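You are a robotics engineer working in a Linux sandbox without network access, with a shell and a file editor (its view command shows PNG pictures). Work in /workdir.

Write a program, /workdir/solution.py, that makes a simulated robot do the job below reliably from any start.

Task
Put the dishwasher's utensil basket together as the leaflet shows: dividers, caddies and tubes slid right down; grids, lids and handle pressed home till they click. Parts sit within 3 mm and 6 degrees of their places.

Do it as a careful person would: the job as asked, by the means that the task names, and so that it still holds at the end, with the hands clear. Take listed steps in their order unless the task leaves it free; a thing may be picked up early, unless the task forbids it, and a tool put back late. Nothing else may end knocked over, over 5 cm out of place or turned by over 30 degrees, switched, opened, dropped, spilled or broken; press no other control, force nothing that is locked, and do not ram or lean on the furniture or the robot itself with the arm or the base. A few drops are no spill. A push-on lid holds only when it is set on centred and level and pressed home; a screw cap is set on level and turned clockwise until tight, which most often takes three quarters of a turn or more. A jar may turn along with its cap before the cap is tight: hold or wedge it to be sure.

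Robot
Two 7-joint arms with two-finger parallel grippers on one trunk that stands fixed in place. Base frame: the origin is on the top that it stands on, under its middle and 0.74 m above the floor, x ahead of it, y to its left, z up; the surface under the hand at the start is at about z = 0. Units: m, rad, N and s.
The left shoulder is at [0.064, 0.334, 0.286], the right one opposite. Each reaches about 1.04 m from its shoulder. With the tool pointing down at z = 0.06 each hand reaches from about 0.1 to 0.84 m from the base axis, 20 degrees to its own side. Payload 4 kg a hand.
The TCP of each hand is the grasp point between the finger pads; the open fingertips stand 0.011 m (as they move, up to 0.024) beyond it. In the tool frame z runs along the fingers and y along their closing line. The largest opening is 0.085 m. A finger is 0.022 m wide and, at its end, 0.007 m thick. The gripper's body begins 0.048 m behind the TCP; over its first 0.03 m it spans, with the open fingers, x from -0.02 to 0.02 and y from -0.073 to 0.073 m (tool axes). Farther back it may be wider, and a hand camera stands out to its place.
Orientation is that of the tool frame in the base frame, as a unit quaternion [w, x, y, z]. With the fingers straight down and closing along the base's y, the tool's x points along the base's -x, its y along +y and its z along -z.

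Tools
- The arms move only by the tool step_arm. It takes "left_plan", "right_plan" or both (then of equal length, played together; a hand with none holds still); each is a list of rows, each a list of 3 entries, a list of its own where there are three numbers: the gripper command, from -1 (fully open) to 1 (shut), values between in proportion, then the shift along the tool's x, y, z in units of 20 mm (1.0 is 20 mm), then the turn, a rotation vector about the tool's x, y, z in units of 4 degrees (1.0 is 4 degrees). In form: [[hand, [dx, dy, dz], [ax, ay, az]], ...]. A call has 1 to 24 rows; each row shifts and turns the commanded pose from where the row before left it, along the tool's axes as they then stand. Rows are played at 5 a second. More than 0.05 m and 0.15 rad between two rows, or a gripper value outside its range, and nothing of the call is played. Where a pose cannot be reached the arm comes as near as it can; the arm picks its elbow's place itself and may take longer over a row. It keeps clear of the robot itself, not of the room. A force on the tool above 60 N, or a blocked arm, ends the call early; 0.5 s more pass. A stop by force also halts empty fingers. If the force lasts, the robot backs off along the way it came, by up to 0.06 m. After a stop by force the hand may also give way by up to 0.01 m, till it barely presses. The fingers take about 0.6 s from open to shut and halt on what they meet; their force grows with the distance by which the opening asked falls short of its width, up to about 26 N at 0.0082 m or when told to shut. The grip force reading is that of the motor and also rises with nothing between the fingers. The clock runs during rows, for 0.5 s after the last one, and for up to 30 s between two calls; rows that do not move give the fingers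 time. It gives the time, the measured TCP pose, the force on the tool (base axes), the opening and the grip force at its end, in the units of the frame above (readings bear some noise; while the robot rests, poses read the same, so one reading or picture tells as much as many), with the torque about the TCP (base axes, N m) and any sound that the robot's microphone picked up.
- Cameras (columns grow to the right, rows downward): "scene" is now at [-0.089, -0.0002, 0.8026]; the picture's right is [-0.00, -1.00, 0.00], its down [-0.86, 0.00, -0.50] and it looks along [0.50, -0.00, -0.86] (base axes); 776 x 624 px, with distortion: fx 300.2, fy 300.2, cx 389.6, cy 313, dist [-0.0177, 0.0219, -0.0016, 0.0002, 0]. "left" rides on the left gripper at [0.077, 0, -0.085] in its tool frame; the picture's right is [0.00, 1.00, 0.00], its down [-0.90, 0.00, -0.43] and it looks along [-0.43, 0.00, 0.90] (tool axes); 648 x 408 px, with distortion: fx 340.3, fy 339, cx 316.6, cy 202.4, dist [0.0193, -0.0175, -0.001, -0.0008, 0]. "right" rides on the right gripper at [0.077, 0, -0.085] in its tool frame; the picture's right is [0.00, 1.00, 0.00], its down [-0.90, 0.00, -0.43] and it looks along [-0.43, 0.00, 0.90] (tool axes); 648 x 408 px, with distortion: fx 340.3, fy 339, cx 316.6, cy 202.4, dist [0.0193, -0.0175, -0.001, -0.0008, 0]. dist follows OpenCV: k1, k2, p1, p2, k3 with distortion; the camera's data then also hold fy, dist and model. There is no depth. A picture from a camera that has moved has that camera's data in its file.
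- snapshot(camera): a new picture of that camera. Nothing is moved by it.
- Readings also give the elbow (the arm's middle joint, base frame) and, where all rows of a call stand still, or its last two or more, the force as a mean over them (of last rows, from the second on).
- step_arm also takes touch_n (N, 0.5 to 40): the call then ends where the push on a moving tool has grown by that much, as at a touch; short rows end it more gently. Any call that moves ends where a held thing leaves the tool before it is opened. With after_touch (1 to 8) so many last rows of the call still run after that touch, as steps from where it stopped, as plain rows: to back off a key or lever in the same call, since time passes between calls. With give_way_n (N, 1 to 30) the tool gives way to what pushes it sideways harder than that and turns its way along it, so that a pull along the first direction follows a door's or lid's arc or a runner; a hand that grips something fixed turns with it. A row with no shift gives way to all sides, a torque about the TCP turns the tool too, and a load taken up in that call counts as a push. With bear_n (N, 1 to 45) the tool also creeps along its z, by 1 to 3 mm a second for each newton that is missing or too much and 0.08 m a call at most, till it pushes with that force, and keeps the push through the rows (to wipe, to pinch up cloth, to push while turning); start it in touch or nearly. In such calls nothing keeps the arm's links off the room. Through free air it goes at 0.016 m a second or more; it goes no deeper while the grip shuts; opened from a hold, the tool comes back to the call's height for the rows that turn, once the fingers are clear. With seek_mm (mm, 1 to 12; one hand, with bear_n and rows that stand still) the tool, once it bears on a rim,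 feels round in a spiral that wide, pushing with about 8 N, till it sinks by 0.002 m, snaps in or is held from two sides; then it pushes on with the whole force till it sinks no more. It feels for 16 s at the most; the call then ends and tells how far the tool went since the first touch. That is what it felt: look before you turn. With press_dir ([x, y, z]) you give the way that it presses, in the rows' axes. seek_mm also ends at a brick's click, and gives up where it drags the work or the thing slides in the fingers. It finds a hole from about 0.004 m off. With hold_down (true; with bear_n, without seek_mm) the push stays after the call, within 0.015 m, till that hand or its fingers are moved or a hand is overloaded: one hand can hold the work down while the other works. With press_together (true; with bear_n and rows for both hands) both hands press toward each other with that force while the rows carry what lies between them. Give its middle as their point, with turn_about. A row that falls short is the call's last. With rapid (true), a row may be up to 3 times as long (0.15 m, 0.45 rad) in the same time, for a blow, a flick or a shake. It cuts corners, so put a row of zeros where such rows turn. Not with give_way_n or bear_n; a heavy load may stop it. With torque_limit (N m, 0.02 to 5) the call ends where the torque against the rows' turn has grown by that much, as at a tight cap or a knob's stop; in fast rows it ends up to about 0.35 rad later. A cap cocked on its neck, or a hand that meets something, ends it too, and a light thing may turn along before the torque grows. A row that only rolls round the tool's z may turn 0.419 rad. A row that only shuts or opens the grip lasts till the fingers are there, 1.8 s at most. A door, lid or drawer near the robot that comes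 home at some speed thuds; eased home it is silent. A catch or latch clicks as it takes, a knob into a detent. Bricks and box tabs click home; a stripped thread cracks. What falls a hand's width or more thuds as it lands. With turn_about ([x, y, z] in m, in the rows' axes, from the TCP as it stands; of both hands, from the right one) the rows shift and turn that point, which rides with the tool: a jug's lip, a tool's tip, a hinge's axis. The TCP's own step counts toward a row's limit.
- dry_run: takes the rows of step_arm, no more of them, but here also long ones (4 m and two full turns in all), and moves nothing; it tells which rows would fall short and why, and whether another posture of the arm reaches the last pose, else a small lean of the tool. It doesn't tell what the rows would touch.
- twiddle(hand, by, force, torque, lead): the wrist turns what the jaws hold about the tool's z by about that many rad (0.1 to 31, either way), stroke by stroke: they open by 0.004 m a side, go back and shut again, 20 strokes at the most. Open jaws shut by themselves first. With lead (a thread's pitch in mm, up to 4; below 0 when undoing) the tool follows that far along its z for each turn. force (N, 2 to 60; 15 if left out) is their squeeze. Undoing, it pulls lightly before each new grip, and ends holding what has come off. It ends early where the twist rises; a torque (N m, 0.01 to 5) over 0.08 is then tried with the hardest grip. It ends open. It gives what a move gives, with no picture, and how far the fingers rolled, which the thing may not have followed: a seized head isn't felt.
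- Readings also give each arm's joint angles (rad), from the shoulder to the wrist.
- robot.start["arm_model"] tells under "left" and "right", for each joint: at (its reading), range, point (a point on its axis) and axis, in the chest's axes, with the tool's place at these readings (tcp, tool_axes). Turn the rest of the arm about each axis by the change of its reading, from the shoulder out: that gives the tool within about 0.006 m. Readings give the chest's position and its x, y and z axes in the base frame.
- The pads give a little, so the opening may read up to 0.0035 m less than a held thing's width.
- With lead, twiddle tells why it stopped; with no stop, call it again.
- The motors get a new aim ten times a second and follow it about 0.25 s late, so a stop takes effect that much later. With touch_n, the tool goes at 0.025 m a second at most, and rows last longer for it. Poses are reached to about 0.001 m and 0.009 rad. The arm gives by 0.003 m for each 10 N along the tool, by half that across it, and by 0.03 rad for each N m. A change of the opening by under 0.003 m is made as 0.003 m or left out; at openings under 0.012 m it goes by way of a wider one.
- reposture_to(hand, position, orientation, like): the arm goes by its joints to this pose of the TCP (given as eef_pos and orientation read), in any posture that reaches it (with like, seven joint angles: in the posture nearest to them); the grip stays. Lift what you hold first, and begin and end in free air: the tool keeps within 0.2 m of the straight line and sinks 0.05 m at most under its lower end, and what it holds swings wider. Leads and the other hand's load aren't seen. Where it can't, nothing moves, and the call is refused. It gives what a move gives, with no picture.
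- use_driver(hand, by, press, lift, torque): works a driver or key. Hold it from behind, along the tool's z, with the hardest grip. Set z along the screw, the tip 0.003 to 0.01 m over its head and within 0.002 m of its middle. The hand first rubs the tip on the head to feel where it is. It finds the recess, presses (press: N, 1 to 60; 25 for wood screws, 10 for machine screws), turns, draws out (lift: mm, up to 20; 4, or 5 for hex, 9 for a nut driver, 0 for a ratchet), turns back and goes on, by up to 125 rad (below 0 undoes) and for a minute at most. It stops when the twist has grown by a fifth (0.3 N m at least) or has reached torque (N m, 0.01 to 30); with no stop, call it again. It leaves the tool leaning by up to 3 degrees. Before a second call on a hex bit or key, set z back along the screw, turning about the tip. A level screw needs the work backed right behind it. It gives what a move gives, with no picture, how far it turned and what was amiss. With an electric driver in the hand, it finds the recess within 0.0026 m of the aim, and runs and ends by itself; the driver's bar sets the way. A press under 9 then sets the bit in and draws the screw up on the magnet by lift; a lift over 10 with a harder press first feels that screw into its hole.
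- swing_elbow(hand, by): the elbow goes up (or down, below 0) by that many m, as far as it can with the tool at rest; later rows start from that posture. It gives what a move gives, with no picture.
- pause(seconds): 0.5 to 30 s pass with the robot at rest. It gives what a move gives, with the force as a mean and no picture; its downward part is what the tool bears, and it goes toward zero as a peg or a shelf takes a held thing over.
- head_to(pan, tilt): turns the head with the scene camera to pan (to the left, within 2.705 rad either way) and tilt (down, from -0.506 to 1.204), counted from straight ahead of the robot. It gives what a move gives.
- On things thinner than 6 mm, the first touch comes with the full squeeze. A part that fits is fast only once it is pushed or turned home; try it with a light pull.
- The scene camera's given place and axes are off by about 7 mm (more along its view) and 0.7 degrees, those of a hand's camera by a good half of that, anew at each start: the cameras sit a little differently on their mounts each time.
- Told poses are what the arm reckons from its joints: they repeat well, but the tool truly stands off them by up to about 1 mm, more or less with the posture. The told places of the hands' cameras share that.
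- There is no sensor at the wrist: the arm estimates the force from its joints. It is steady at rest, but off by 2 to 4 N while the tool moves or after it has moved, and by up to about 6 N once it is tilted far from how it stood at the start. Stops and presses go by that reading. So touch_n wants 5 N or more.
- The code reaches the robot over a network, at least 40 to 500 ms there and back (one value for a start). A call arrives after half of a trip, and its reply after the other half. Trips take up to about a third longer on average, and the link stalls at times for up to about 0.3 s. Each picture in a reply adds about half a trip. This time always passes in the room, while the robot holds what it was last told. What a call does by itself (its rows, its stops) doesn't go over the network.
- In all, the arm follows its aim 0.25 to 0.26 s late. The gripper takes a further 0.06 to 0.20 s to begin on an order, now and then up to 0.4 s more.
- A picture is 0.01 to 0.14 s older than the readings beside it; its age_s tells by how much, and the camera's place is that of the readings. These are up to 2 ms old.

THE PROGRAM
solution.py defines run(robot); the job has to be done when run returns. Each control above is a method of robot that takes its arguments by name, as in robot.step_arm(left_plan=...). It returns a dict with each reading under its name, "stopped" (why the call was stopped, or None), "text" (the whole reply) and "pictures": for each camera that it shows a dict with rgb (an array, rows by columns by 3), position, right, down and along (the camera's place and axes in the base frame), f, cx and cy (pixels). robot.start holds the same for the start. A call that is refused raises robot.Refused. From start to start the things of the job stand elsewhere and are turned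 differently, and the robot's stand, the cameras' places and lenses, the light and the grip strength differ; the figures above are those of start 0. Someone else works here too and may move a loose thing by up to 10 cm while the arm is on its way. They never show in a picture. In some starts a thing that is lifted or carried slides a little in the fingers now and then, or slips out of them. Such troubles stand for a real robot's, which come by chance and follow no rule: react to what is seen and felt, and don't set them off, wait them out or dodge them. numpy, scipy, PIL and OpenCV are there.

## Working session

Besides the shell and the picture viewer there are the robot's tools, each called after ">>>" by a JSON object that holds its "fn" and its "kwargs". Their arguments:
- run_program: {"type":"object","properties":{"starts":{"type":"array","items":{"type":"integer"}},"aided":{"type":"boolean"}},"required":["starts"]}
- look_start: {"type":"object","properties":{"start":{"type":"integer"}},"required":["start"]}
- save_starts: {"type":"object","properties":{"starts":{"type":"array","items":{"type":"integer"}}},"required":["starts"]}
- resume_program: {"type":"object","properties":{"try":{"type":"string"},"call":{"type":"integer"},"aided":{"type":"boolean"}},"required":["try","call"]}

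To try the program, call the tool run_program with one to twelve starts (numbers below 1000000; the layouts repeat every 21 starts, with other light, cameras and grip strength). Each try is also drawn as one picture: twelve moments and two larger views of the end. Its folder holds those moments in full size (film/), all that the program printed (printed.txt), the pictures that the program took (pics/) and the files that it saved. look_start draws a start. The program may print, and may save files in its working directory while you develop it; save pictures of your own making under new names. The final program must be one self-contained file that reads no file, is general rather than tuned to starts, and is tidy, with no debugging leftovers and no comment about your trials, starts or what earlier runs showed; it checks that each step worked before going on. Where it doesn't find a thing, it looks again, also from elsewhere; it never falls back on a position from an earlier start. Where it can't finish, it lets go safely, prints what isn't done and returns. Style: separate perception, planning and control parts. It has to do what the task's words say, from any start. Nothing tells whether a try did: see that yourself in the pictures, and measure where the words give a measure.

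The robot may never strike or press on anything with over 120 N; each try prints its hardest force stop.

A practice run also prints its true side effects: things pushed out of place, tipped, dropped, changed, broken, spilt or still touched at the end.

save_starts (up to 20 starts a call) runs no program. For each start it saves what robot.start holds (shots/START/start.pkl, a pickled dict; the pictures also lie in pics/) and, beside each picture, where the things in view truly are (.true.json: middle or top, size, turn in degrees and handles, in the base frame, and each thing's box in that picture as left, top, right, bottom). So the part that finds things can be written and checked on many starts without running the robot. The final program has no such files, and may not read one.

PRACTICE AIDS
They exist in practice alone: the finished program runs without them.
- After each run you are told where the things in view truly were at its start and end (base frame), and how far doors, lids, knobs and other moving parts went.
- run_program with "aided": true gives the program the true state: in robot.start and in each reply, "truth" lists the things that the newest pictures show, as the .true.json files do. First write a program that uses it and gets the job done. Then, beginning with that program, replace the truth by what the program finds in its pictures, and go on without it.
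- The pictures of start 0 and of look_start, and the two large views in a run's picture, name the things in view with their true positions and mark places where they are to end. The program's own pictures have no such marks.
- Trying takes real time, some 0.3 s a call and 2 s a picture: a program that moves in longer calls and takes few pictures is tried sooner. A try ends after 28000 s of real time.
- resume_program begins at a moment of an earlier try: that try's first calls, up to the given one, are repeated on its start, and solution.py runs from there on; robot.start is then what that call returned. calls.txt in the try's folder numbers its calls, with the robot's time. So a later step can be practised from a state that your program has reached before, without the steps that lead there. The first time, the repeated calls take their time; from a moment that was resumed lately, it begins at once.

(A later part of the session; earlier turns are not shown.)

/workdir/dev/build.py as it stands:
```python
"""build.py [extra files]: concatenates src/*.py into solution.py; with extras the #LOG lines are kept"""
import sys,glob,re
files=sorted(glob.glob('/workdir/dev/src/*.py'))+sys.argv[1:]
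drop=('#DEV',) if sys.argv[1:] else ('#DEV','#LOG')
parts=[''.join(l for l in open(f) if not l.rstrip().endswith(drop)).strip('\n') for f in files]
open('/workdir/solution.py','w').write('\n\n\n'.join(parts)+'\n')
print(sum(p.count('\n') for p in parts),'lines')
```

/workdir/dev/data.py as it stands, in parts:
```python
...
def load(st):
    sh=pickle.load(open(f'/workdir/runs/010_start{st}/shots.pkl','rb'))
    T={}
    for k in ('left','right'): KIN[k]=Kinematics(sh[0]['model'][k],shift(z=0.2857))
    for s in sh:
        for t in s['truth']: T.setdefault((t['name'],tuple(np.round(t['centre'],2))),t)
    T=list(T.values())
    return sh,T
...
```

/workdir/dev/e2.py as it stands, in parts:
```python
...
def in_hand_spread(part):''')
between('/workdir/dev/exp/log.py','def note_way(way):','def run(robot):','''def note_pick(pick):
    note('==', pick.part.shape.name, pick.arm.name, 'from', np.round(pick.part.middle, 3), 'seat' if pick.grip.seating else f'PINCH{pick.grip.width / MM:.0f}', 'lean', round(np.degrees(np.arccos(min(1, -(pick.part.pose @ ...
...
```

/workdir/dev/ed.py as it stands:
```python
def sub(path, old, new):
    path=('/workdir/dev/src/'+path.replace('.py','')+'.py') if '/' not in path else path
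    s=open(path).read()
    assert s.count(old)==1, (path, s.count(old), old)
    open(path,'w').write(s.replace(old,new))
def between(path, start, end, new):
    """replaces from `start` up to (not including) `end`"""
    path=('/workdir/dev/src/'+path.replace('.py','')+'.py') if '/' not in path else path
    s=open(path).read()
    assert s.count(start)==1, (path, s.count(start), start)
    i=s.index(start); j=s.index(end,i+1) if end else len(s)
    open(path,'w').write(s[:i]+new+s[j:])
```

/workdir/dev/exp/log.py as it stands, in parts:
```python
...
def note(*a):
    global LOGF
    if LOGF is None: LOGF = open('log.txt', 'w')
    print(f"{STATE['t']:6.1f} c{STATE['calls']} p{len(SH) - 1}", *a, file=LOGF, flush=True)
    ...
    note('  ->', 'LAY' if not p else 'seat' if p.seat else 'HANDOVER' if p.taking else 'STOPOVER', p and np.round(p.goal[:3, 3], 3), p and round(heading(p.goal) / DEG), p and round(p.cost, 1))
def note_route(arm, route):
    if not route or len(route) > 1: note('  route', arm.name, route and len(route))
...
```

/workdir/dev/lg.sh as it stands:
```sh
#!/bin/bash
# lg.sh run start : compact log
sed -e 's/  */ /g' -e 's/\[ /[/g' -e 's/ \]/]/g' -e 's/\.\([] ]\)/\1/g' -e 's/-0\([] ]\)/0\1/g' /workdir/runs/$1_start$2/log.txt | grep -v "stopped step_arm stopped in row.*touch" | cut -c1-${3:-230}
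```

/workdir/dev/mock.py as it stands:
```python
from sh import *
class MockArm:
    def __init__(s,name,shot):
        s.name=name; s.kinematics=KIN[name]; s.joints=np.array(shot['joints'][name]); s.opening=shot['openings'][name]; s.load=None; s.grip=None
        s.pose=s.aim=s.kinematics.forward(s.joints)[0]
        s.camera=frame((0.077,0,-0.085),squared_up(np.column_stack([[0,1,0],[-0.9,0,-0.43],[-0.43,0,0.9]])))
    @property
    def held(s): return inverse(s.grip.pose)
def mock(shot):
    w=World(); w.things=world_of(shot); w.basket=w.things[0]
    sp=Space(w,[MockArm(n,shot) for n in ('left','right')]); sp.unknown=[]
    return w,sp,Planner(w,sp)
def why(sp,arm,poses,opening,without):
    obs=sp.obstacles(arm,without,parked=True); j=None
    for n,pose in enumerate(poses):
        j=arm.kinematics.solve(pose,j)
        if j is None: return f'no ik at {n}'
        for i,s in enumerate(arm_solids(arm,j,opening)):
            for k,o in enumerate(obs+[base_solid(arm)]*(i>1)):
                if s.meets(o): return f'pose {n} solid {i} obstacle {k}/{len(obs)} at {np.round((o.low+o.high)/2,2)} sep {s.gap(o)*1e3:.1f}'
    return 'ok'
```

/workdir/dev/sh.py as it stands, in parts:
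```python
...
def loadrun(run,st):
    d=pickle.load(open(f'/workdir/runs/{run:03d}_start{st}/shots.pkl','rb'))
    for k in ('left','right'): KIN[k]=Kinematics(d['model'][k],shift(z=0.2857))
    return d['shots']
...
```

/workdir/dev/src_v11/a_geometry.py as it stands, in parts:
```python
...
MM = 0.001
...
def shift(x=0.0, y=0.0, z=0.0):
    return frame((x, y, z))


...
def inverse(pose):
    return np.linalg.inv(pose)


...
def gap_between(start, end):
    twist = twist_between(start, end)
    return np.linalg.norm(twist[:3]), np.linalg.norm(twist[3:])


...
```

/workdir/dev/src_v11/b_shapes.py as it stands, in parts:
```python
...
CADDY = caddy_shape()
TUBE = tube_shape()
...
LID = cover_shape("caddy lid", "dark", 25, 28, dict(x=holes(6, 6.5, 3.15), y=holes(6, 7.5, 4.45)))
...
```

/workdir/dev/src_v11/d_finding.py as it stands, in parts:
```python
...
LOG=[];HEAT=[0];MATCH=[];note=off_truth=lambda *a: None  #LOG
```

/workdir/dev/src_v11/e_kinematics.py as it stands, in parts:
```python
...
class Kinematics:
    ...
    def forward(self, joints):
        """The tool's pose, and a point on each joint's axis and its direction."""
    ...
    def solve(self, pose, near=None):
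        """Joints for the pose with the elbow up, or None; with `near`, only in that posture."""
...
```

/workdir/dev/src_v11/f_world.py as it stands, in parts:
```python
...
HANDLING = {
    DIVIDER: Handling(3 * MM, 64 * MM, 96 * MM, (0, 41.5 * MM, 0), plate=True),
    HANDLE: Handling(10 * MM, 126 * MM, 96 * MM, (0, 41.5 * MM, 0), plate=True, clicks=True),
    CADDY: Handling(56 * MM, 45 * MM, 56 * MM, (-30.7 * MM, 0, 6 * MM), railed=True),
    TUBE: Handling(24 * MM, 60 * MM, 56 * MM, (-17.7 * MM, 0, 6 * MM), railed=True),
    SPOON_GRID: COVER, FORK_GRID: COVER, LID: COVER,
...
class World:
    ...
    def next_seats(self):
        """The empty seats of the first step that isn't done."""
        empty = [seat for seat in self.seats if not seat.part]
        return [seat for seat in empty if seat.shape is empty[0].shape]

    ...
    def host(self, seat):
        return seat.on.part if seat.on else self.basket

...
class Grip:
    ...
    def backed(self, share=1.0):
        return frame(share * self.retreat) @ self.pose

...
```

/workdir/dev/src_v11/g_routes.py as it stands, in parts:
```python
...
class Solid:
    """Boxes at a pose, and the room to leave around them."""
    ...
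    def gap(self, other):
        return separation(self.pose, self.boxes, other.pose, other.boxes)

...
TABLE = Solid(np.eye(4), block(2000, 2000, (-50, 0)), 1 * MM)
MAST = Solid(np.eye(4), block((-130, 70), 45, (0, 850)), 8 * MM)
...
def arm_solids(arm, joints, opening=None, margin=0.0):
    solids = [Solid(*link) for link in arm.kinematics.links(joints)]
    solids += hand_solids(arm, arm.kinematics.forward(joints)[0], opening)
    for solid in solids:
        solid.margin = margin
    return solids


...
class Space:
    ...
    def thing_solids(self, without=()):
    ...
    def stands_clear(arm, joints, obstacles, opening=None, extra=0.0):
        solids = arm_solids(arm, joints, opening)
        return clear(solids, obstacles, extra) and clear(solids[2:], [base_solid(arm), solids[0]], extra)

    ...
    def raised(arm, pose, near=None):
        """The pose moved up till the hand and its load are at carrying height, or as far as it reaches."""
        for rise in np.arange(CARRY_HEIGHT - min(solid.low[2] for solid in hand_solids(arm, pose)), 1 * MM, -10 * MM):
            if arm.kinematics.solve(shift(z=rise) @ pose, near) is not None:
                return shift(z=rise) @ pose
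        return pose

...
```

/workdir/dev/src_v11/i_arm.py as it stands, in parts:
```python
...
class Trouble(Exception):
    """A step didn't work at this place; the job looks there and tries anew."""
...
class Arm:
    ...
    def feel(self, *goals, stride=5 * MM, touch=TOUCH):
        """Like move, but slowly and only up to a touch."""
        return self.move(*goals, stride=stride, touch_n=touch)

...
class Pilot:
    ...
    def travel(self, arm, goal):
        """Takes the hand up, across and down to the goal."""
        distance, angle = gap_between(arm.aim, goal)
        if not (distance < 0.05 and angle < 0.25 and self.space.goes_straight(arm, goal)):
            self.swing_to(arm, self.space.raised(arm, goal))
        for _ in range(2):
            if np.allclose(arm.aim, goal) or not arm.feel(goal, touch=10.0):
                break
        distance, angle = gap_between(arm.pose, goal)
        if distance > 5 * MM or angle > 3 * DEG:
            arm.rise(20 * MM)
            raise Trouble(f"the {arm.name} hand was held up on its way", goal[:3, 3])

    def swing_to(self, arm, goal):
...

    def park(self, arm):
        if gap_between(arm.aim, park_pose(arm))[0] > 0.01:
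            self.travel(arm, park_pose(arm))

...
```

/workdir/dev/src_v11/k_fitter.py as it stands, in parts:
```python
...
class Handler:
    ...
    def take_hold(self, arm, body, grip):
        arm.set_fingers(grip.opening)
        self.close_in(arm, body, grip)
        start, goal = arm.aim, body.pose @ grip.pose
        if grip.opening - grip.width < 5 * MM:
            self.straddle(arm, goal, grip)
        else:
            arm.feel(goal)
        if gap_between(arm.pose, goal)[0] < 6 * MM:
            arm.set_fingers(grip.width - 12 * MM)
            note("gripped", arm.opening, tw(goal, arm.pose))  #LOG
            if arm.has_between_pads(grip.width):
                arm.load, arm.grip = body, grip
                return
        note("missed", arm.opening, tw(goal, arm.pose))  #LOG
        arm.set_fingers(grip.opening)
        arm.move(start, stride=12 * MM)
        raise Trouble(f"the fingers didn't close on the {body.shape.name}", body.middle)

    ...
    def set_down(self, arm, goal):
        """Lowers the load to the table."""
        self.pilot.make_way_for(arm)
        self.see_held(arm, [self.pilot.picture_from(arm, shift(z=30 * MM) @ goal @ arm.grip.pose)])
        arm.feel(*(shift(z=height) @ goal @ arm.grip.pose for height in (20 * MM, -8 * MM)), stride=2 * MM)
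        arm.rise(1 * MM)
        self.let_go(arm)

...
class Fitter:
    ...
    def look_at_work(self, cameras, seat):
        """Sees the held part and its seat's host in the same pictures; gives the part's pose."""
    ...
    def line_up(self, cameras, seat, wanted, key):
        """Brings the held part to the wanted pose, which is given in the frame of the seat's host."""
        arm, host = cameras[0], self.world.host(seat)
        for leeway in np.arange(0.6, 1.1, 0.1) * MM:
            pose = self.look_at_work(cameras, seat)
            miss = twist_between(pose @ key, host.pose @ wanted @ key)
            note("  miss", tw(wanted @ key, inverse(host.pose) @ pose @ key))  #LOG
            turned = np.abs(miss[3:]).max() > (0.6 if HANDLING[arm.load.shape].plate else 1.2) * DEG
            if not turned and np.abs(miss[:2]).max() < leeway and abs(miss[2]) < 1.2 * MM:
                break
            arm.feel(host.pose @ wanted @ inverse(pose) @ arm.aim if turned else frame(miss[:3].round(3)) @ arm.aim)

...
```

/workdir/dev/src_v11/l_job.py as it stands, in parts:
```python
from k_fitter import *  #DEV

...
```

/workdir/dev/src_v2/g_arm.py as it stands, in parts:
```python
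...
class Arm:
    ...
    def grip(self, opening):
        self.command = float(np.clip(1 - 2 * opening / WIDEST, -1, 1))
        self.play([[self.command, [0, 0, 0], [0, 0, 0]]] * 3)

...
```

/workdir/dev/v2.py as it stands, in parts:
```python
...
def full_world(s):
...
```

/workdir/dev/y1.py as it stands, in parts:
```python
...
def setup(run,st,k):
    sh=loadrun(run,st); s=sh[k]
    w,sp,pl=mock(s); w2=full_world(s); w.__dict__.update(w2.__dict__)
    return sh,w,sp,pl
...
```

```bash
cd /workdir/dev; ./lg.sh 039 111 300 | awk '$1>690 && $1<1000' | grep -v "recheck" | cut -c1-330; python3 sh.py 39 111 "[83,85,87,88,89,90]"
```

```text
 707.0 c361 p82 see caddy 0.83 [0.3 0.3 0.2 0.1 -0.1 0.3] truth[-0.6, 1.6, -0.1, 0.1] tilt 0
 713.1 c364 p82 gripped 0.0104 [-0.7 0.2 -0.2 0 0.1 -0.1]
 714.3 c365 p82 -> STOPOVER [0.27 0.06 0] 90 0.0
 725.2 c367 p82 heard thud
 725.2 c367 p82 stopped reposture_to stopped (left hand): the held thing left the tool; the commanded pose is now the measured one [0 -1.8 1.8]
 725.2 c367 p82 TROUBLE the caddy slipped out of the fingers
 729.8 c368 p82 route right 2
 756.4 c381 p86 follow basket 0.68 [0.7 0.7 0 0 0 -0.4] truth[-0.3, 1.8, 8.9, 0.1] tilt 0
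 756.4 c381 p86 seated? caddy 0.01 truth[111.8, 125.9, 6.4, -69.6] tilt 90
 756.4 c381 p86 tumbled caddy 0.94 1.0 0.78 [0.347 0.138 0.029] 90 truth[-0.4, 2.4, 0.6, 0.0] tilt 90
 756.4 c381 p86 world basket(458,131,59|-89) leaflet(617,136,133|0) caddy(464,-1,35|-89) tube(456,-139,43|-179) tube(456,-218,42|-174) tray(353,445,3|85) tray(342,-177,2|90) caddy lid(359,-178,16|-90) caddy lid(361,-256,16|-90) handle(406,362,81|-95) caddy(347,138,29|161)
 756.4 c381 p86 == caddy right from [0.347 0.138 0.029] PINCH57 lean 20 cost 2.9
 807.2 c386 p87 see caddy 0.8 [0 0 -0.6 -0.2 0.2 0.1] truth[-0.4, 2.4, 0.1, 0.1] tilt 90
 813.3 c389 p87 gripped 0.0572 [0 -0.4 0.1 0.2 0.2 -0.1]
 814.5 c390 p87 -> STOPOVER [0.24 0.06 0] 45 0.0
 816.2 c391 p87 route right 2
 847.9 c397 p88 short right step_arm [4.7 1.3 4.8 0.3 -1 -0.1] [0.28 1.26 -0.09 1.74 -1.07 1.45 2.99] 
 849.7 c398 p88 stopped step_arm stopped in row 6 (right hand): the arm was blocked (forearm on something outside); the commanded pose is now the measured one [-1 3.4 -3.8]
 853.6 c401 p88 == caddy right from [0.23 0.081 0.055] PINCH57 lean 2 cost 0.5
 857.6 c403 p88 route right 2
 866.2 c408 p89 see caddy 0.39 [14.9 -25.2 -2.3 -51.1 49.1 154.3] truth[-2.7, 8.3, 18.2, -160.1] tilt 0
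 872.6 c412 p90 see caddy 0.44 [13.9 -17.8 -0.9 28 -25.3 -89.2] truth[-8.6, 15.1, 18.3, -68.1] tilt 0
 872.6 c412 p90 TROUBLE the caddy isn't where it was
 903.1 c425 p94 follow basket 0.67 [0.7 -0.3 0 0 0 0] truth[0.4, 1.5, 8.9, 0.1] tilt 0
 903.1 c425 p94 seated? caddy 0.01 truth[-3.6, 264.2, 1.5, -177.3] tilt 0
 903.1 c425 p94 tumbled caddy 0.87 0.86 0.46 [0.252 0.057 0.031] 172 truth[-2.4, 2.6, -3.9, 5.8] tilt 0
 903.1 c425 p94 world basket(458,130,59|-89) leaflet(617,136,133|0) caddy(465,-1,35|-89) tray(353,445,4|85) tray(342,-177,3|90) caddy lid(359,-178,16|-90) caddy lid(361,-256,16|-90) handle(406,363,81|-94)
 999.2 c452 p102 follow basket 0.68 [0 0 -0.1 0 0 0] truth[0.4, 1.5, 8.8, 0.1] tilt 0
 999.2 c452 p102 seated? caddy 0.01 truth[-5.1, 263.5, -0.0, 179.8] tilt 0
 999.2 c452 p102 tumbled caddy 0.21 0.78 0.77 [0.254 0.056 0.034] 0 truth[-0.3, 1.9, -1.0, -0.3] tilt 0
 999.2 c452 p102 tumbled tube 0.19 0.76 0.75 [0.472 -0.272 0.019] 84 truth[1.1, 0.7, -1.1, -0.6] tilt 84
 999.2 c452 p102 tumbled tube 0.18 0.84 0.78 [0.483 -0.191 0.02] 83 truth[1.3, 0.8, -1.4, -0.9] tilt 83
 999.2 c452 p102 world basket(458,130,59|-89) leaflet(617,136,133|0) caddy(465,-1,34|-89) tray(352,444,3|85) tray(342,-177,2|90) caddy lid(361,-178,16|-90) caddy lid(361,-257,17|-90) handle(405,362,81|-95) caddy(254,56,34|14) tube(472,-272,19|-134) tube(483,-191,20|-138)
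 999.2 c452 p102 world basket(458,130,59|-89) leaflet(617,136,133|0) caddy(465,-1,34|-89) tray(352,444,3|85) tray(342,-177,2|90) caddy lid(361,-178,16|-90) caddy lid(361,-257,17|-90) handle(405,362,81|-95) caddy(254,56,34|14) tube(472,-272,19|-134) tube(483,-191,20|-138)
 999.2 c452 p102 == caddy left from [0.254 0.056 0.034] seat lean 0 cost 0.0
```

View /tmp/o.png

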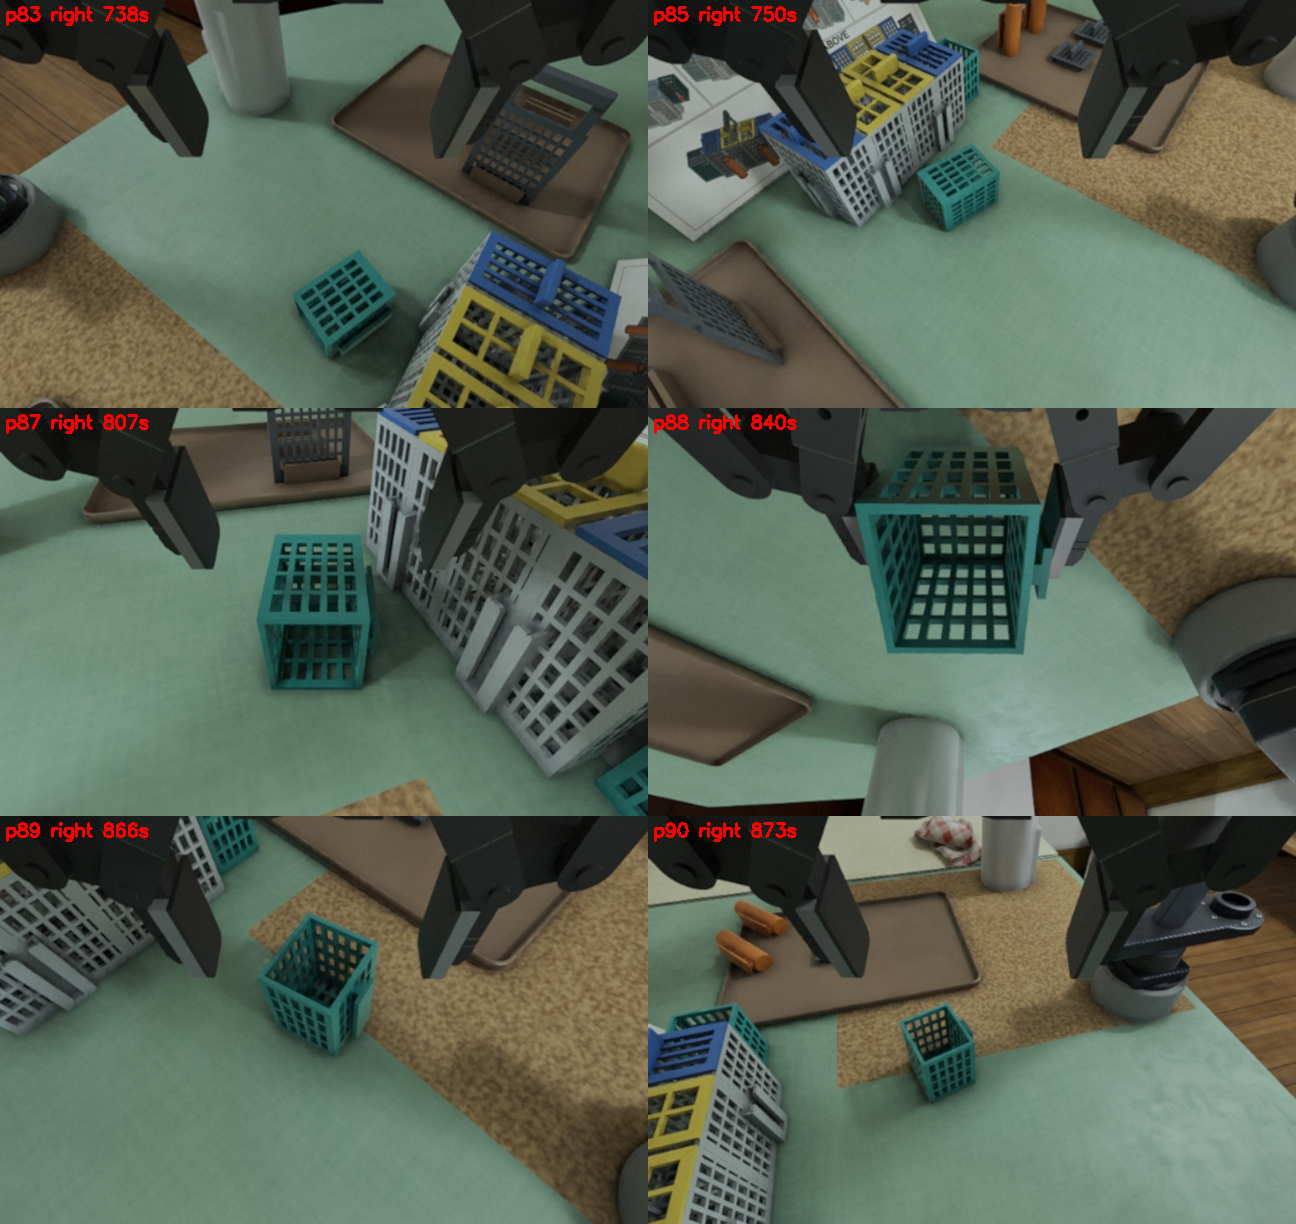

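```bash
cd /workdir/dev; cat > y10.py <<'E'
from y1 import *
np.set_printoptions(precision=3,suppress=True)
sh,w,sp,pl=setup(39,111,88)
for k in (85,86,87,88,89,90):
    print(k,[(t['name'],np.round(t['centre'],3),t['tilt']) for t in sh[k]['truth'] if 'tube' in t['name']])
R=sp.arms[1]
for j in (R.joints,np.array([0.28,1.26,-0.09,1.74,-1.07,1.45,2.99])):
    T,P,A=R.kinematics.forward(j); print(j,'\ntool',T[:3,3],T[:3,2],T[:3,0]); print(P)
    for i,s in enumerate(arm_solids(R,j)):
        print(i,s.low[2],[round(s.gap(Solid(b.pose,b.shape.hull)),4) for b in w.things if b.shape in (TUBE,CADDY,LID) or b is w.basket])
print([b.shape.name for b in w.things if b.shape in (TUBE,CADDY,LID) or b is w.basket])
E
python3 y10.py; grep -n "^39[0-9]\|^400" ../runs/039_start111/calls.txt | cut -c1-200; ls ../runs/039_start111/film
```

```text
85 [('chopstick tube', array([ 0.456, -0.14 ,  0.044]), 0), ('chopstick tube', array([ 0.456, -0.22 ,  0.044]), 0)]
86 [('chopstick tube', array([ 0.456, -0.14 ,  0.044]), 0), ('chopstick tube', array([ 0.456, -0.22 ,  0.044]), 0)]
87 [('chopstick tube', array([ 0.456, -0.14 ,  0.044]), 0), ('chopstick tube', array([ 0.456, -0.22 ,  0.044]), 0)]
88 [('chopstick tube', array([ 0.456, -0.14 ,  0.044]), 0), ('chopstick tube', array([ 0.456, -0.22 ,  0.044]), 0)]
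89 [('chopstick tube', array([ 0.482, -0.192,  0.021]), 83), ('chopstick tube', array([ 0.471, -0.273,  0.02 ]), 84)]
90 [('chopstick tube', array([ 0.482, -0.192,  0.021]), 83), ('chopstick tube', array([ 0.471, -0.273,  0.02 ]), 84)]
[ 0.379  1.068 -0.063  1.892 -1.129  1.251  2.943] 
tool [0.242 0.053 0.077] [-0.663  0.669 -0.335] [-0.237  0.237  0.942]
[[ 0.06  -0.33   0.157]
 [ 0.062 -0.335  0.286]
 [ 0.236 -0.273  0.387]
 [ 0.404 -0.199  0.489]
 [ 0.432 -0.167  0.284]
 [ 0.447 -0.154  0.181]
 [ 0.336 -0.042  0.124]]
0 0.22020466754029386 [np.float64(0.3344), np.float64(0.3617), np.float64(0.3314), np.float64(0.3182), np.float64(0.3317), np.float64(0.3182), np.float64(0.2938)]
1 0.12383651995310466 [np.float64(0.1145), np.float64(0.0953), np.float64(0.0511), np.float64(0.0428), np.float64(0.1041), np.float64(0.1039), np.float64(0.2085)]
2 0.05281836274551559 [np.float64(0.0595), np.float64(0.0472), np.float64(0.0375), np.float64(0.0575), np.float64(0.083), np.float64(0.1123), np.float64(-0.0002)]
[ 0.28  1.26 -0.09  1.74 -1.07  1.45  2.99] 
tool [0.262 0.039 0.071] [-0.701  0.704 -0.112] [-0.09   0.068  0.994]
[[ 0.06  -0.33   0.157]
 [ 0.062 -0.335  0.286]
 [ 0.256 -0.286  0.35 ]
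 [ 0.446 -0.224  0.415]
 [ 0.467 -0.193  0.21 ]
 [ 0.479 -0.179  0.105]
 [ 0.362 -0.061  0.087]]
0 0.22433567603720966 [np.float64(0.3144), np.float64(0.295), np.float64(0.2707), np.float64(0.2651), np.float64(0.2929), np.float64(0.2865), np.float64(0.2464)]
1 0.04871351555135933 [np.float64(0.1408), np.float64(0.0878), np.float64(-0.0176), np.float64(-0.0215), np.float64(0.0518), np.float64(0.0631), np.float64(0.2444)]
2 0.025937829278083788 [np.float64(0.0407), np.float64(0.0358), np.float64(-0.0312), np.float64(-0.0121), np.float64(0.0324), np.float64(0.0538), np.float64(0.0007)]
['basket', 'caddy', 'tube', 'tube', 'caddy lid', 'caddy lid', 'caddy']
390:390 814.5 s step_arm
391:391 816.2 s step_arm
392:392 824.9 s reposture_to
393:393 833.9 s reposture_to
394:394 838.6 s step_arm
395:395 839.7 s pause
396:396 839.8 s snapshot
397:397 847.9 s step_arm
398:398 849.7 s step_arm
399:399 850.4 s step_arm
400:400 851.8 s step_arm
00_0s.png
01_54s.png
02_120s.png
03_183s.png
04_267s.png
05_378s.png
06_523s.png
07_725s.png
08_1051s.png
09_1231s.png
10_1438s.png
11_1620s.png
```

```bash
cd /workdir/dev; cat > /tmp/e.py <<'E'
import sys; sys.path.insert(0,'/workdir/dev')
from ed import *
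sub('i_arm','''    def park(self, arm):''','''    def ensure_room(self, arm, goal, without=()):
        """Turns down a goal that has shifted since it was planned, if the arm would now meet something there."""
        obstacles = [TABLE, MAST, *self.space.thing_solids(without)]
        joints = arm.kinematics.solve(goal, arm.joints)
        note_room(self.space, arm, joints, obstacles)  #LOG
        if joints is not None and not self.space.stands_clear(arm, joints, obstacles, arm.opening, -4 * MM):
            raise Trouble(f"the {arm.name} arm has no room at its goal")

    def park(self, arm):''')
sub('k_fitter','''        start, goal = arm.aim, body.pose @ grip.pose
''','''        self.pilot.ensure_room(arm, body.pose @ grip.backed(0.1), [body])
        start, goal = arm.aim, body.pose @ grip.pose
''')
sub('k_fitter','''        arm.feel(*(shift(z=height) @ goal @ arm.grip.pose for height in (20 * MM, -8 * MM)), stride=2 * MM)
''','''        self.pilot.ensure_room(arm, shift(z=6 * MM) @ goal @ arm.grip.pose)
        arm.feel(*(shift(z=height) @ goal @ arm.grip.pose for height in (20 * MM, -8 * MM)), stride=2 * MM)
''')
sub('k_fitter','''            self.look_at_work(cameras, seat)
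            arm.feel(*(host''','''            self.look_at_work(cameras, seat)
            self.pilot.ensure_room(arm, host.pose @ goal @ arm.grip.pose)
            arm.feel(*(host''')
sub('/workdir/dev/exp/log.py','def note_route(','''def note_room(space, arm, joints, obstacles):
    if joints is None: return note('  room: no ik')
    solids = arm_solids(arm, joints, arm.opening)
    gap = min(s.gap(o) - o.margin for s in solids for o in obstacles)
    if gap < 0: note('  room', round(gap / MM, 1), arm.load and arm.load.shape.name)
def note_route(''')
E
python3 /tmp/e.py; cat > y11.py <<'E'
from y1 import *
import glob,re
from collections import defaultdict
out=defaultdict(list)
for f in sorted(glob.glob('/workdir/runs/03[569]_start*/shots.pkl')):
    run,st=map(int,re.findall(r'(\d+)_start(\d+)',f)[0]); sh=loadrun(run,st)
    for k in range(18,len(sh)-2):
        a=sh[k]
        if a['load'] and sh[k+1]['cam']!=a['cam'] and sh[k+2]['load'] and sh[k+2]['cam']==a['cam']:
            s=sh[k+2]; w,sp,pl=mock(s); w.__dict__.update(full_world(s).__dict__)
            arm=[x for x in sp.arms if x.name==s['cam']][0]
            pose=arm.pose@s['held']; part=min([b for b in w.things if b.shape.name==s['load']],key=lambda b:np.linalg.norm(b.pose[:3,3]-pose[:3,3]))
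            seats=w.next_seats()
            if seats[0].shape is not part.shape: continue
            goal=min((w.host(x).pose@x.pose@t for x in seats for t in HANDLING[part.shape].turns),key=lambda g:gap_between(g,pose)[0]+gap_between(g,pose)[1]*0.05)
            j=arm.kinematics.solve(goal@inverse(s['held']),arm.joints)
            if j is None: out['noik'].append((run,st,k)); continue
            obs=[TABLE,MAST,*sp.thing_solids([part])]
            gap=min(x.gap(o)-o.margin for x in arm_solids(arm,j,s['opening']) for o in obs)
            out[s['load']].append(round(gap/MM,1))
for k,v in out.items(): print(k,len(v),sorted(v)[:8])
E
python3 y11.py
```

```text
divider 76 [np.float64(14.8), np.float64(14.8), np.float64(14.8), np.float64(14.9), np.float64(14.9), np.float64(14.9), np.float64(14.9), np.float64(14.9)]
spoon grid 66 [np.float64(8.1), np.float64(8.2), np.float64(8.4), np.float64(8.8), np.float64(8.8), np.float64(9.1), np.float64(9.7), np.float64(9.8)]
fork grid 65 [np.float64(3.9), np.float64(5.0), np.float64(6.1), np.float64(6.2), np.float64(6.2), np.float64(7.0), np.float64(7.1), np.float64(7.1)]
caddy 71 [np.float64(7.6), np.float64(7.7), np.float64(7.9), np.float64(8.0), np.float64(8.4), np.float64(8.5), np.float64(8.6), np.float64(8.6)]
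caddy lid 74 [np.float64(-3.0), np.float64(-2.9), np.float64(-2.7), np.float64(-2.6), np.float64(-2.2), np.float64(-1.8), np.float64(0.2), np.float64(0.6)]
tube 80 [np.float64(-2.2), np.float64(-2.1), np.float64(-2.1), np.float64(-2.1), np.float64(-2.1), np.float64(-2.1), np.float64(-2.0), np.float64(-1.9)]
handle 39 [np.float64(7.2), np.float64(7.4), np.float64(7.5), np.float64(7.7), np.float64(7.8), np.float64(7.9), np.float64(7.9), np.float64(8.0)]
```

```bash
cd /workdir/dev; cat > /tmp/e.py <<'E'
import sys; sys.path.insert(0,'/workdir/dev')
from ed import *
sub('i_arm','arm.opening, -4 * MM):','arm.opening, -6 * MM):')
sub('i_arm','''            self.swing_to(arm, self.space.raised(arm, goal))
''','''            self.swing_to(arm, self.space.raised(arm, goal))
            self.ensure_room(arm, goal)
''')
sub('/workdir/dev/exp/log.py','if gap < 0: note','if gap < -2.5 * MM: note')
E
python3 /tmp/e.py; ./lg.sh 039 111 200 | awk '$1>1270 && $1<1540' | grep -v "recheck\|work\|miss" | cut -c1-200
```

```text
1276.1 c594 p131 see tube 0.59 [-1.1 0.6 -0.1 -71.2 70.4 -8.4] truth[-3.8, -3.2, -6.8, -172.7] tilt 84
1276.1 c594 p131 TROUBLE the tube isn't as it was
1276.1 c594 p131 == tube left from [0.467 -0.276 0.013] PINCH80 lean 20 cost 4.3
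1282.8 c596 p131 route left 3
1297.2 c602 p132 see tube 0.66 [0.6 0.1 1.5 70.1 -69.8 5.3] truth[-0.1, 0.2, -1.1, -2.3] tilt 84
1297.2 c602 p132 TROUBLE the tube isn't as it was
1297.2 c602 p132 == tube right from [0.483 -0.191 0.02] PINCH31 lean 2 cost 0.5
1299.5 c603 p132 route left 2
1315.2 c609 p133 see tube 0.64 [-1.3 0.4 0.6 1.3 -1 0.9] truth[0.4, 1.6, -0.9, 0.1] tilt 83
1321.4 c612 p133 short right step_arm [2.1 1.2 2.7 0.2 -0.3 0.2] [0.28 0.71 -0.02 1.83 0.01 0.6 -1.12] 
1321.4 c612 p133 gripped 0.0312 [2.1 1.2 2.7 0.2 -0.3 0.2]
1322.6 c613 p133 -> STOPOVER [0.24 0.06 0] 45 0.2
1324.3 c614 p133 route right 2
1352.0 c623 p134 == tube right from [0.238 0.057 0.039] seat lean 0 cost 0.2
1354.8 c625 p134 route right 2
1362.1 c630 p135 see tube 0.72 [1.4 0.4 -0.6 -0.2 -0.3 -0.3] truth[0.1, 1.6, -1.4, -0.5] tilt 0
1367.5 c633 p135 gripped 0.0229 [-0.2 0 0.5 0.1 -0.1 0.2]
1368.6 c634 p135 -> seat [0.052 -0.065 0] -90 0.0
1385.1 c637 p135 watcher [0.4 0.22 0.22]
1406.2 c657 p143 entry None [2.6 1.1 51.3 -0.2 0.4 0.3]
1412.9 c659 p143 down -1.0 [-0.6 0.3 -1.7]
1418.4 c665 p145 seat 0.7 [-0.1 0 -1 0.5 0.6 0.4] truth[0.4, 1.3, -1.0, 1.5] tilt 0
1418.4 c665 p145 == tube right from [0.471 -0.273 0.019] PINCH31 lean 9 cost 0.9
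1439.3 c672 p146 see tube 0.72 [0.5 -0.6 -1.5 0.2 -2.6 1.7] truth[0.9, 1.6, -1.3, -0.9] tilt 84
1442.0 c675 p147 see tube 0.77 [0.1 0 -0.2 0.8 -1 0.1] truth[1.1, 1.6, -1.3, -0.7] tilt 84
1447.9 c678 p147 gripped 0.0328 [0.3 0.8 0.5 0 -0.1 0]
1449.1 c679 p147 -> HANDOVER [0.372 -0.031 0.247] 3 -0.4
1478.3 c690 p150 see tube 0.67 [0.6 -1.2 -0.3 -1.6 4.9 5.5] truth[0.3, 0.7, -1.5, -1.5] tilt 52
1481.6 c693 p151 see tube 0.78 [-0.2 -0.2 -0.1 -0.4 1.5 1.2] truth[0.1, 0.4, -1.5, -0.2] tilt 52
1487.3 c696 p151 gripped 0.0229 [-0.9 0.2 0.3 0 0 -0.3]
1491.2 c698 p151 -> seat [-0.052 -0.065 0] -90 0.0
1496.3 c699 p151 refused it found no way there; nothing moved
1511.3 c703 p151 watcher [0.41 0.04 0.22]
1532.7 c723 p159 entry None [2.9 -0.2 50.9 -0.3 -0.2 0.7]
1538.6 c725 p159 down -0.8 [-1 1.7 4.2]
```

```bash
cd /workdir/dev; echo "dict(seed=31, prob={'default':0.25, 'divider':0, 'caddy':0.6, 'tube':0.5, 'handle':0.5}, when=(2,8), to=('way','way','way','rim'))" > cfg.txt; python3 build.py exp/log.py exp/inject.py
```

```text
3082 lines
```

>>> {"fn": "run_program", "kwargs": {"starts": [113,114,115,116,117,118], "aided": true}}

```text
start 113: the program ran to its end; ended at 3582 s after 1256 calls; force stops 0; side effects: none; picture: runs/040_start113/film.png
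truly, at the start (base frame, m): utensil basket middle [0.451, 0.161, 0.05], turned -92.0 degrees; basket divider middle [0.384, 0.519, 0.052], turned -89.0 degrees; side caddy middle [0.236, 0.495, 0.039], turned 1.0 degrees; chopstick tube middle [0.456, -0.14, 0.044], turned -180.0 degrees; basket divider middle [0.386, 0.444, 0.052], turned -89.0 degrees; side caddy middle [0.265, 0.413, 0.039], turned -130.0 degrees; chopstick tube middle [0.456, -0.22, 0.044], turned -180.0 degrees; caddy lid middle [0.36, -0.18, 0.017], turned -90.0 degrees; fork grid middle [0.245, -0.102, 0.017], turned -90.0 degrees; spoon grid middle [0.245, -0.18, 0.017], turned -90.0 degrees; caddy lid middle [0.36, -0.258, 0.017], turned -90.0 degrees; fork grid middle [0.245, -0.258, 0.017], turned -90.0 degrees; spoon grid middle [0.37, -0.102, 0.017], turned -90.0 degrees; basket handle middle [0.388, 0.368, 0.082], turned -89.0 degrees; grid tray middle [0.34, -0.18, 0.006], turned -90.0 degrees; utensil basket leaflet middle [0.63, 0.224, 0.133], turned -89.0 degrees
truly, at the end (base frame, m): utensil basket middle [0.449, 0.158, 0.05], turned -91.0 degrees; basket divider middle [0.454, 0.209, 0.052], turned 89.0 degrees; side caddy middle [0.452, 0.027, 0.035], turned -89.0 degrees; chopstick tube middle [0.511, 0.138, 0.016], turned -5.0 degrees; basket divider middle [0.452, 0.106, 0.052], turned -91.0 degrees; side caddy middle [0.456, 0.289, 0.035], turned 88.0 degrees; chopstick tube middle [0.39, 0.107, 0.04], turned 179.0 degrees; caddy lid middle [0.129, 0.157, 0.013], turned -71.0 degrees; fork grid middle [0.452, 0.08, 0.105], turned -91.0 degrees; spoon grid middle [0.453, 0.184, 0.105], turned 89.0 degrees; caddy lid middle [0.452, 0.023, 0.075], turned -89.0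 degrees; fork grid middle [0.454, 0.236, 0.105], turned -91.0 degrees; spoon grid middle [0.452, 0.132, 0.105], turned -91.0 degrees; basket handle middle [0.536, 0.274, 0.032], turned 2.0 degrees; checked napkin middle [0.13, -0.519, 0.017], its own corners [[0.077, -0.516, 0.025], [0.139, -0.607, 0.003], [0.106, -0.561, 0.032], [0.07, -0.408, 0.003]], 19% lying open; divider tray middle [0.326, 0.443, 0.012], turned -89.0 degrees
The basket is put together.

start 114: the program ran to its end; ended at 2134 s after 993 calls; force stops 0; side effects: none; picture: runs/040_start114/film.png
truly, at the start (base frame, m): utensil basket middle [0.438, 0.193, 0.05], turned 87.0 degrees; basket divider middle [0.4, 0.525, 0.052], turned -90.0 degrees; side caddy middle [0.291, 0.517, 0.039], turned -23.0 degrees; chopstick tube middle [0.456, -0.14, 0.044], turned -180.0 degrees; basket divider middle [0.4, 0.45, 0.052], turned -90.0 degrees; side caddy middle [0.301, 0.417, 0.039], turned 130.0 degrees; chopstick tube middle [0.456, -0.22, 0.044], turned -180.0 degrees; caddy lid middle [0.36, -0.18, 0.017], turned -90.0 degrees; fork grid middle [0.245, -0.102, 0.017], turned -90.0 degrees; spoon grid middle [0.245, -0.18, 0.017], turned -90.0 degrees; caddy lid middle [0.36, -0.258, 0.017], turned -90.0 degrees; fork grid middle [0.245, -0.258, 0.017], turned -90.0 degrees; spoon grid middle [0.37, -0.102, 0.017], turned -90.0 degrees; basket handle middle [0.4, 0.374, 0.082], turned -90.0 degrees; utensil basket leaflet middle [0.625, 0.153, 0.133], turned -87.0 degrees; grid tray middle [0.34, -0.18, 0.006], turned -90.0 degrees
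truly, at the end (base frame, m): utensil basket middle [0.425, 0.158, 0.05], turned 92.0 degrees; basket divider middle [0.424, 0.106, 0.052], turned 92.0 degrees; side caddy middle [0.417, 0.288, 0.035], turned 93.0 degrees; chopstick tube middle [0.481, 0.212, 0.04], turned 1.0 degrees; basket divider middle [0.42, 0.21, 0.052], turned -88.0 degrees; side caddy middle [0.426, 0.027, 0.035], turned -88.0 degrees; chopstick tube middle [0.485, 0.108, 0.04], turned 2.0 degrees; caddy lid middle [0.426, 0.023, 0.075], turned -88.0 degrees; fork grid middle [0.424, 0.08, 0.105], turned 92.0 degrees; spoon grid middle [0.421, 0.184, 0.105], turned 92.0 degrees; caddy lid middle [0.416, 0.292, 0.075], turned -87.0 degrees; fork grid middle [0.419, 0.236, 0.105], turned 92.0 degrees; spoon grid middle [0.422, 0.132, 0.105], turned -88.0 degrees; basket handle middle [0.422, 0.158, 0.082], turned 92.0 degrees; checked napkin middle [0.13, -0.519, 0.017], its own corners [[0.077, -0.516, 0.025], [0.139, -0.607, 0.003], [0.106, -0.561, 0.032], [0.07, -0.408, 0.003]], 19% lying open; divider tray middle [0.34, 0.45, 0.012], turned -90.0 degrees
The basket is put together.

start 115: the program ran to its end; ended at 3808 s after 1405 calls; force stops 0; side effects: none; picture: runs/040_start115/film.png
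truly, at the start (base frame, m): utensil basket middle [0.457, 0.091, 0.05], turned 93.0 degrees; basket divider middle [0.392, 0.521, 0.052], turned -94.0 degrees; side caddy middle [0.259, 0.528, 0.039], turned 152.0 degrees; chopstick tube middle [0.456, -0.14, 0.044], turned -180.0 degrees; basket divider middle [0.387, 0.446, 0.052], turned -94.0 degrees; side caddy middle [0.27, 0.377, 0.039], turned -47.0 degrees; chopstick tube middle [0.456, -0.22, 0.044], turned -180.0 degrees; caddy lid middle [0.36, -0.18, 0.017], turned -90.0 degrees; fork grid middle [0.081, -0.12, 0.013], turned 11.0 degrees; spoon grid middle [0.245, -0.18, 0.017], turned -90.0 degrees; caddy lid middle [0.36, -0.258, 0.017], turned -90.0 degrees; fork grid middle [0.245, -0.258, 0.017], turned -90.0 degrees; spoon grid middle [0.37, -0.102, 0.017], turned -90.0 degrees; basket handle middle [0.382, 0.37, 0.082], turned -94.0 degrees; utensil basket leaflet middle [0.627, 0.167, 0.133], turned -90.0 degrees; grid tray middle [0.34, -0.18, 0.006], turned -90.0 degrees
truly, at the end (base frame, m): utensil basket middle [0.433, 0.156, 0.05], turned 109.0 degrees; basket divider middle [0.447, 0.106, 0.052], turned 109.0 degrees; side caddy middle [0.388, 0.279, 0.035], turned 109.0 degrees; chopstick tube middle [0.505, 0.126, 0.04], turned 19.0 degrees; basket divider middle [0.414, 0.205, 0.052], turned 109.0 degrees; side caddy middle [0.472, 0.031, 0.035], turned -71.0 degrees; chopstick tube middle [0.186, 0.053, 0.016], turned 0.0 degrees; caddy lid middle [0.387, 0.282, 0.075], turned -71.0 degrees; fork grid middle [0.455, 0.081, 0.105], turned -71.0 degrees; spoon grid middle [0.438, 0.131, 0.105], turned 109.0 degrees; caddy lid middle [0.473, 0.028, 0.075], turned -71.0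 degrees; fork grid middle [0.405, 0.229, 0.105], turned 109.0 degrees; spoon grid middle [0.422, 0.18, 0.105], turned -71.0 degrees; basket handle middle [0.43, 0.155, 0.082], turned -71.0 degrees; checked napkin middle [0.13, -0.519, 0.017], its own corners [[0.077, -0.516, 0.025], [0.139, -0.607, 0.003], [0.106, -0.561, 0.032], [0.07, -0.408, 0.003]], 19% lying open; divider tray middle [0.327, 0.45, 0.012], turned -94.0 degrees
The basket is put together.

start 116: the program ran to its end; ended at 1655 s after 843 calls; force stops 0; side effects: none; picture: runs/040_start116/film.png
truly, at the start (base frame, m): utensil basket middle [0.42, 0.09, 0.05], turned -103.0 degrees; side caddy middle [0.241, 0.457, 0.039], turned -87.0 degrees; chopstick tube middle [0.456, -0.19, 0.044], turned -180.0 degrees; basket divider middle [0.402, 0.4, 0.052], turned -91.0 degrees; side caddy middle [0.252, 0.348, 0.039], turned -1.0 degrees; chopstick tube middle [0.456, -0.27, 0.044], turned -180.0 degrees; caddy lid middle [0.36, -0.23, 0.017], turned -90.0 degrees; fork grid middle [0.27, -0.138, 0.017], turned 160.0 degrees; spoon grid middle [0.245, -0.23, 0.017], turned -90.0 degrees; caddy lid middle [0.36, -0.308, 0.017], turned -90.0 degrees; fork grid middle [0.245, -0.308, 0.017], turned -90.0 degrees; spoon grid middle [0.37, -0.152, 0.017], turned -90.0 degrees; basket handle middle [0.4, 0.323, 0.082], turned -91.0 degrees; utensil basket leaflet middle [0.631, 0.064, 0.133], turned -87.0 degrees; grid tray middle [0.34, -0.23, 0.006], turned -90.0 degrees
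truly, at the end (base frame, m): utensil basket middle [0.421, 0.091, 0.05], turned -103.0 degrees; basket divider middle [0.414, 0.039, 0.052], turned -103.0 degrees; side caddy middle [0.396, -0.038, 0.035], turned -102.0 degrees; chopstick tube middle [0.354, 0.053, 0.04], turned 167.0 degrees; basket divider middle [0.436, 0.14, 0.052], turned -103.0 degrees; side caddy middle [0.454, 0.217, 0.035], turned 76.0 degrees; chopstick tube middle [0.376, 0.154, 0.04], turned 167.0 degrees; caddy lid middle [0.455, 0.221, 0.075], turned -104.0 degrees; fork grid middle [0.408, 0.014, 0.105], turned -103.0 degrees; spoon grid middle [0.43, 0.115, 0.105], turned -102.0 degrees; caddy lid middle [0.396, -0.042, 0.075], turned -102.0 degrees; fork grid middle [0.442, 0.166, 0.105], turned 77.0 degrees; spoon grid middle [0.419, 0.064, 0.105], turned -103.0 degrees; basket handle middle [0.425, 0.09, 0.082], turned -103.0 degrees; checked napkin middle [0.13, -0.569, 0.017], its own corners [[0.077, -0.566, 0.025], [0.139, -0.657, 0.003], [0.106, -0.611, 0.032], [0.07, -0.458, 0.003]], 19% lying open; divider tray middle [0.342, 0.401, 0.012], turned -91.0 degrees
The basket is put together.

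start 117: the program ran to its end; ended at 1968 s after 927 calls; force stops 0; side effects: none; picture: runs/040_start117/film.png
truly, at the start (base frame, m): utensil basket middle [0.425, 0.169, 0.05], turned 108.0 degrees; basket divider middle [0.409, 0.514, 0.052], turned -89.0 degrees; side caddy middle [0.26, 0.492, 0.039], turned 1.0 degrees; chopstick tube middle [0.456, -0.14, 0.044], turned -180.0 degrees; basket divider middle [0.41, 0.439, 0.052], turned -89.0 degrees; side caddy middle [0.287, 0.389, 0.039], turned -77.0 degrees; chopstick tube middle [0.456, -0.22, 0.044], turned -180.0 degrees; caddy lid middle [0.36, -0.18, 0.017], turned -90.0 degrees; fork grid middle [0.245, -0.102, 0.017], turned -90.0 degrees; spoon grid middle [0.245, -0.18, 0.017], turned -90.0 degrees; caddy lid middle [0.36, -0.258, 0.017], turned -90.0 degrees; fork grid middle [0.245, -0.258, 0.017], turned -90.0 degrees; spoon grid middle [0.37, -0.102, 0.017], turned -90.0 degrees; basket handle middle [0.411, 0.363, 0.082], turned -89.0 degrees; grid tray middle [0.34, -0.18, 0.006], turned -90.0 degrees; utensil basket leaflet middle [0.631, 0.149, 0.133], turned -90.0 degrees
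truly, at the end (base frame, m): utensil basket middle [0.42, 0.15, 0.05], turned 111.0 degrees; basket divider middle [0.435, 0.1, 0.052], turned 111.0 degrees; side caddy middle [0.463, 0.027, 0.035], turned -70.0 degrees; chopstick tube middle [0.456, 0.219, 0.04], turned 21.0 degrees; basket divider middle [0.398, 0.198, 0.052], turned -69.0 degrees; side caddy middle [0.371, 0.271, 0.035], turned 110.0 degrees; chopstick tube middle [0.493, 0.122, 0.04], turned 21.0 degrees; caddy lid middle [0.464, 0.023, 0.075], turned 110.0 degrees; fork grid middle [0.444, 0.076, 0.105], turned -70.0 degrees; spoon grid middle [0.407, 0.173, 0.105], turned 110.0 degrees; caddy lid middle [0.37, 0.275, 0.075], turned -70.0 degrees; fork grid middle [0.389, 0.222, 0.105], turned 111.0 degrees; spoon grid middle [0.426, 0.124, 0.105], turned 111.0 degrees; basket handle middle [0.416, 0.149, 0.082], turned -70.0 degrees; checked napkin middle [0.13, -0.519, 0.017], its own corners [[0.077, -0.516, 0.025], [0.139, -0.607, 0.003], [0.106, -0.561, 0.032], [0.07, -0.408, 0.003]], 19% lying open; divider tray middle [0.35, 0.439, 0.012], turned -89.0 degrees
The basket is put together.

start 118: the program ran to its end; ended at 2954 s after 1328 calls; force stops 0; side effects: none; picture: runs/040_start118/film.png
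truly, at the start (base frame, m): utensil basket middle [0.431, 0.157, 0.05], turned -85.0 degrees; basket divider middle [0.413, 0.509, 0.052], turned -90.0 degrees; side caddy middle [0.182, 0.612, 0.035], turned 161.0 degrees; chopstick tube middle [0.457, -0.177, 0.044], turned 178.0 degrees; basket divider middle [0.414, 0.434, 0.052], turned -90.0 degrees; side caddy middle [0.229, 0.351, 0.039], turned 24.0 degrees; chopstick tube middle [0.454, -0.257, 0.044], turned 178.0 degrees; caddy lid middle [0.36, -0.214, 0.017], turned -92.0 degrees; fork grid middle [0.247, -0.132, 0.017], turned -92.0 degrees; spoon grid middle [0.178, -0.215, 0.017], turned 82.0 degrees; caddy lid middle [0.357, -0.292, 0.017], turned -92.0 degrees; fork grid middle [0.242, -0.288, 0.017], turned -92.0 degrees; spoon grid middle [0.372, -0.136, 0.017], turned -92.0 degrees; basket handle middle [0.414, 0.358, 0.082], turned -90.0 degrees; grid tray middle [0.34, -0.213, 0.006], turned -92.0 degrees; utensil basket leaflet middle [0.638, 0.158, 0.133], turned -88.0 degrees
truly, at the end (base frame, m): utensil basket middle [0.283, 0.137, 0.05], turned -101.0 degrees; basket divider middle [0.296, 0.188, 0.052], turned 79.0 degrees; side caddy middle [0.264, 0.007, 0.035], turned -99.0 degrees; chopstick tube middle [0.217, 0.096, 0.04], turned 169.0 degrees; basket divider middle [0.277, 0.085, 0.052], turned 79.0 degrees; side caddy middle [0.313, 0.264, 0.035], turned 76.0 degrees; chopstick tube middle [0.236, 0.198, 0.04], turned 170.0 degrees; caddy lid middle [0.263, 0.003, 0.075], turned 81.0 degrees; fork grid middle [0.272, 0.059, 0.105], turned -101.0 degrees; spoon grid middle [0.292, 0.162, 0.105], turned -101.0 degrees; caddy lid middle [0.313, 0.268, 0.075], turned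 -104.0 degrees; fork grid middle [0.301, 0.213, 0.105], turned 79.0 degrees; spoon grid middle [0.282, 0.11, 0.105], turned -101.0 degrees; basket handle middle [0.287, 0.136, 0.082], turned 79.0 degrees; checked napkin middle [0.13, -0.519, 0.017], its own corners [[0.077, -0.516, 0.025], [0.139, -0.607, 0.003], [0.106, -0.561, 0.032], [0.07, -0.408, 0.003]], 19% lying open; divider tray middle [0.354, 0.432, 0.012], turned -90.0 degrees
The basket is put together.
```

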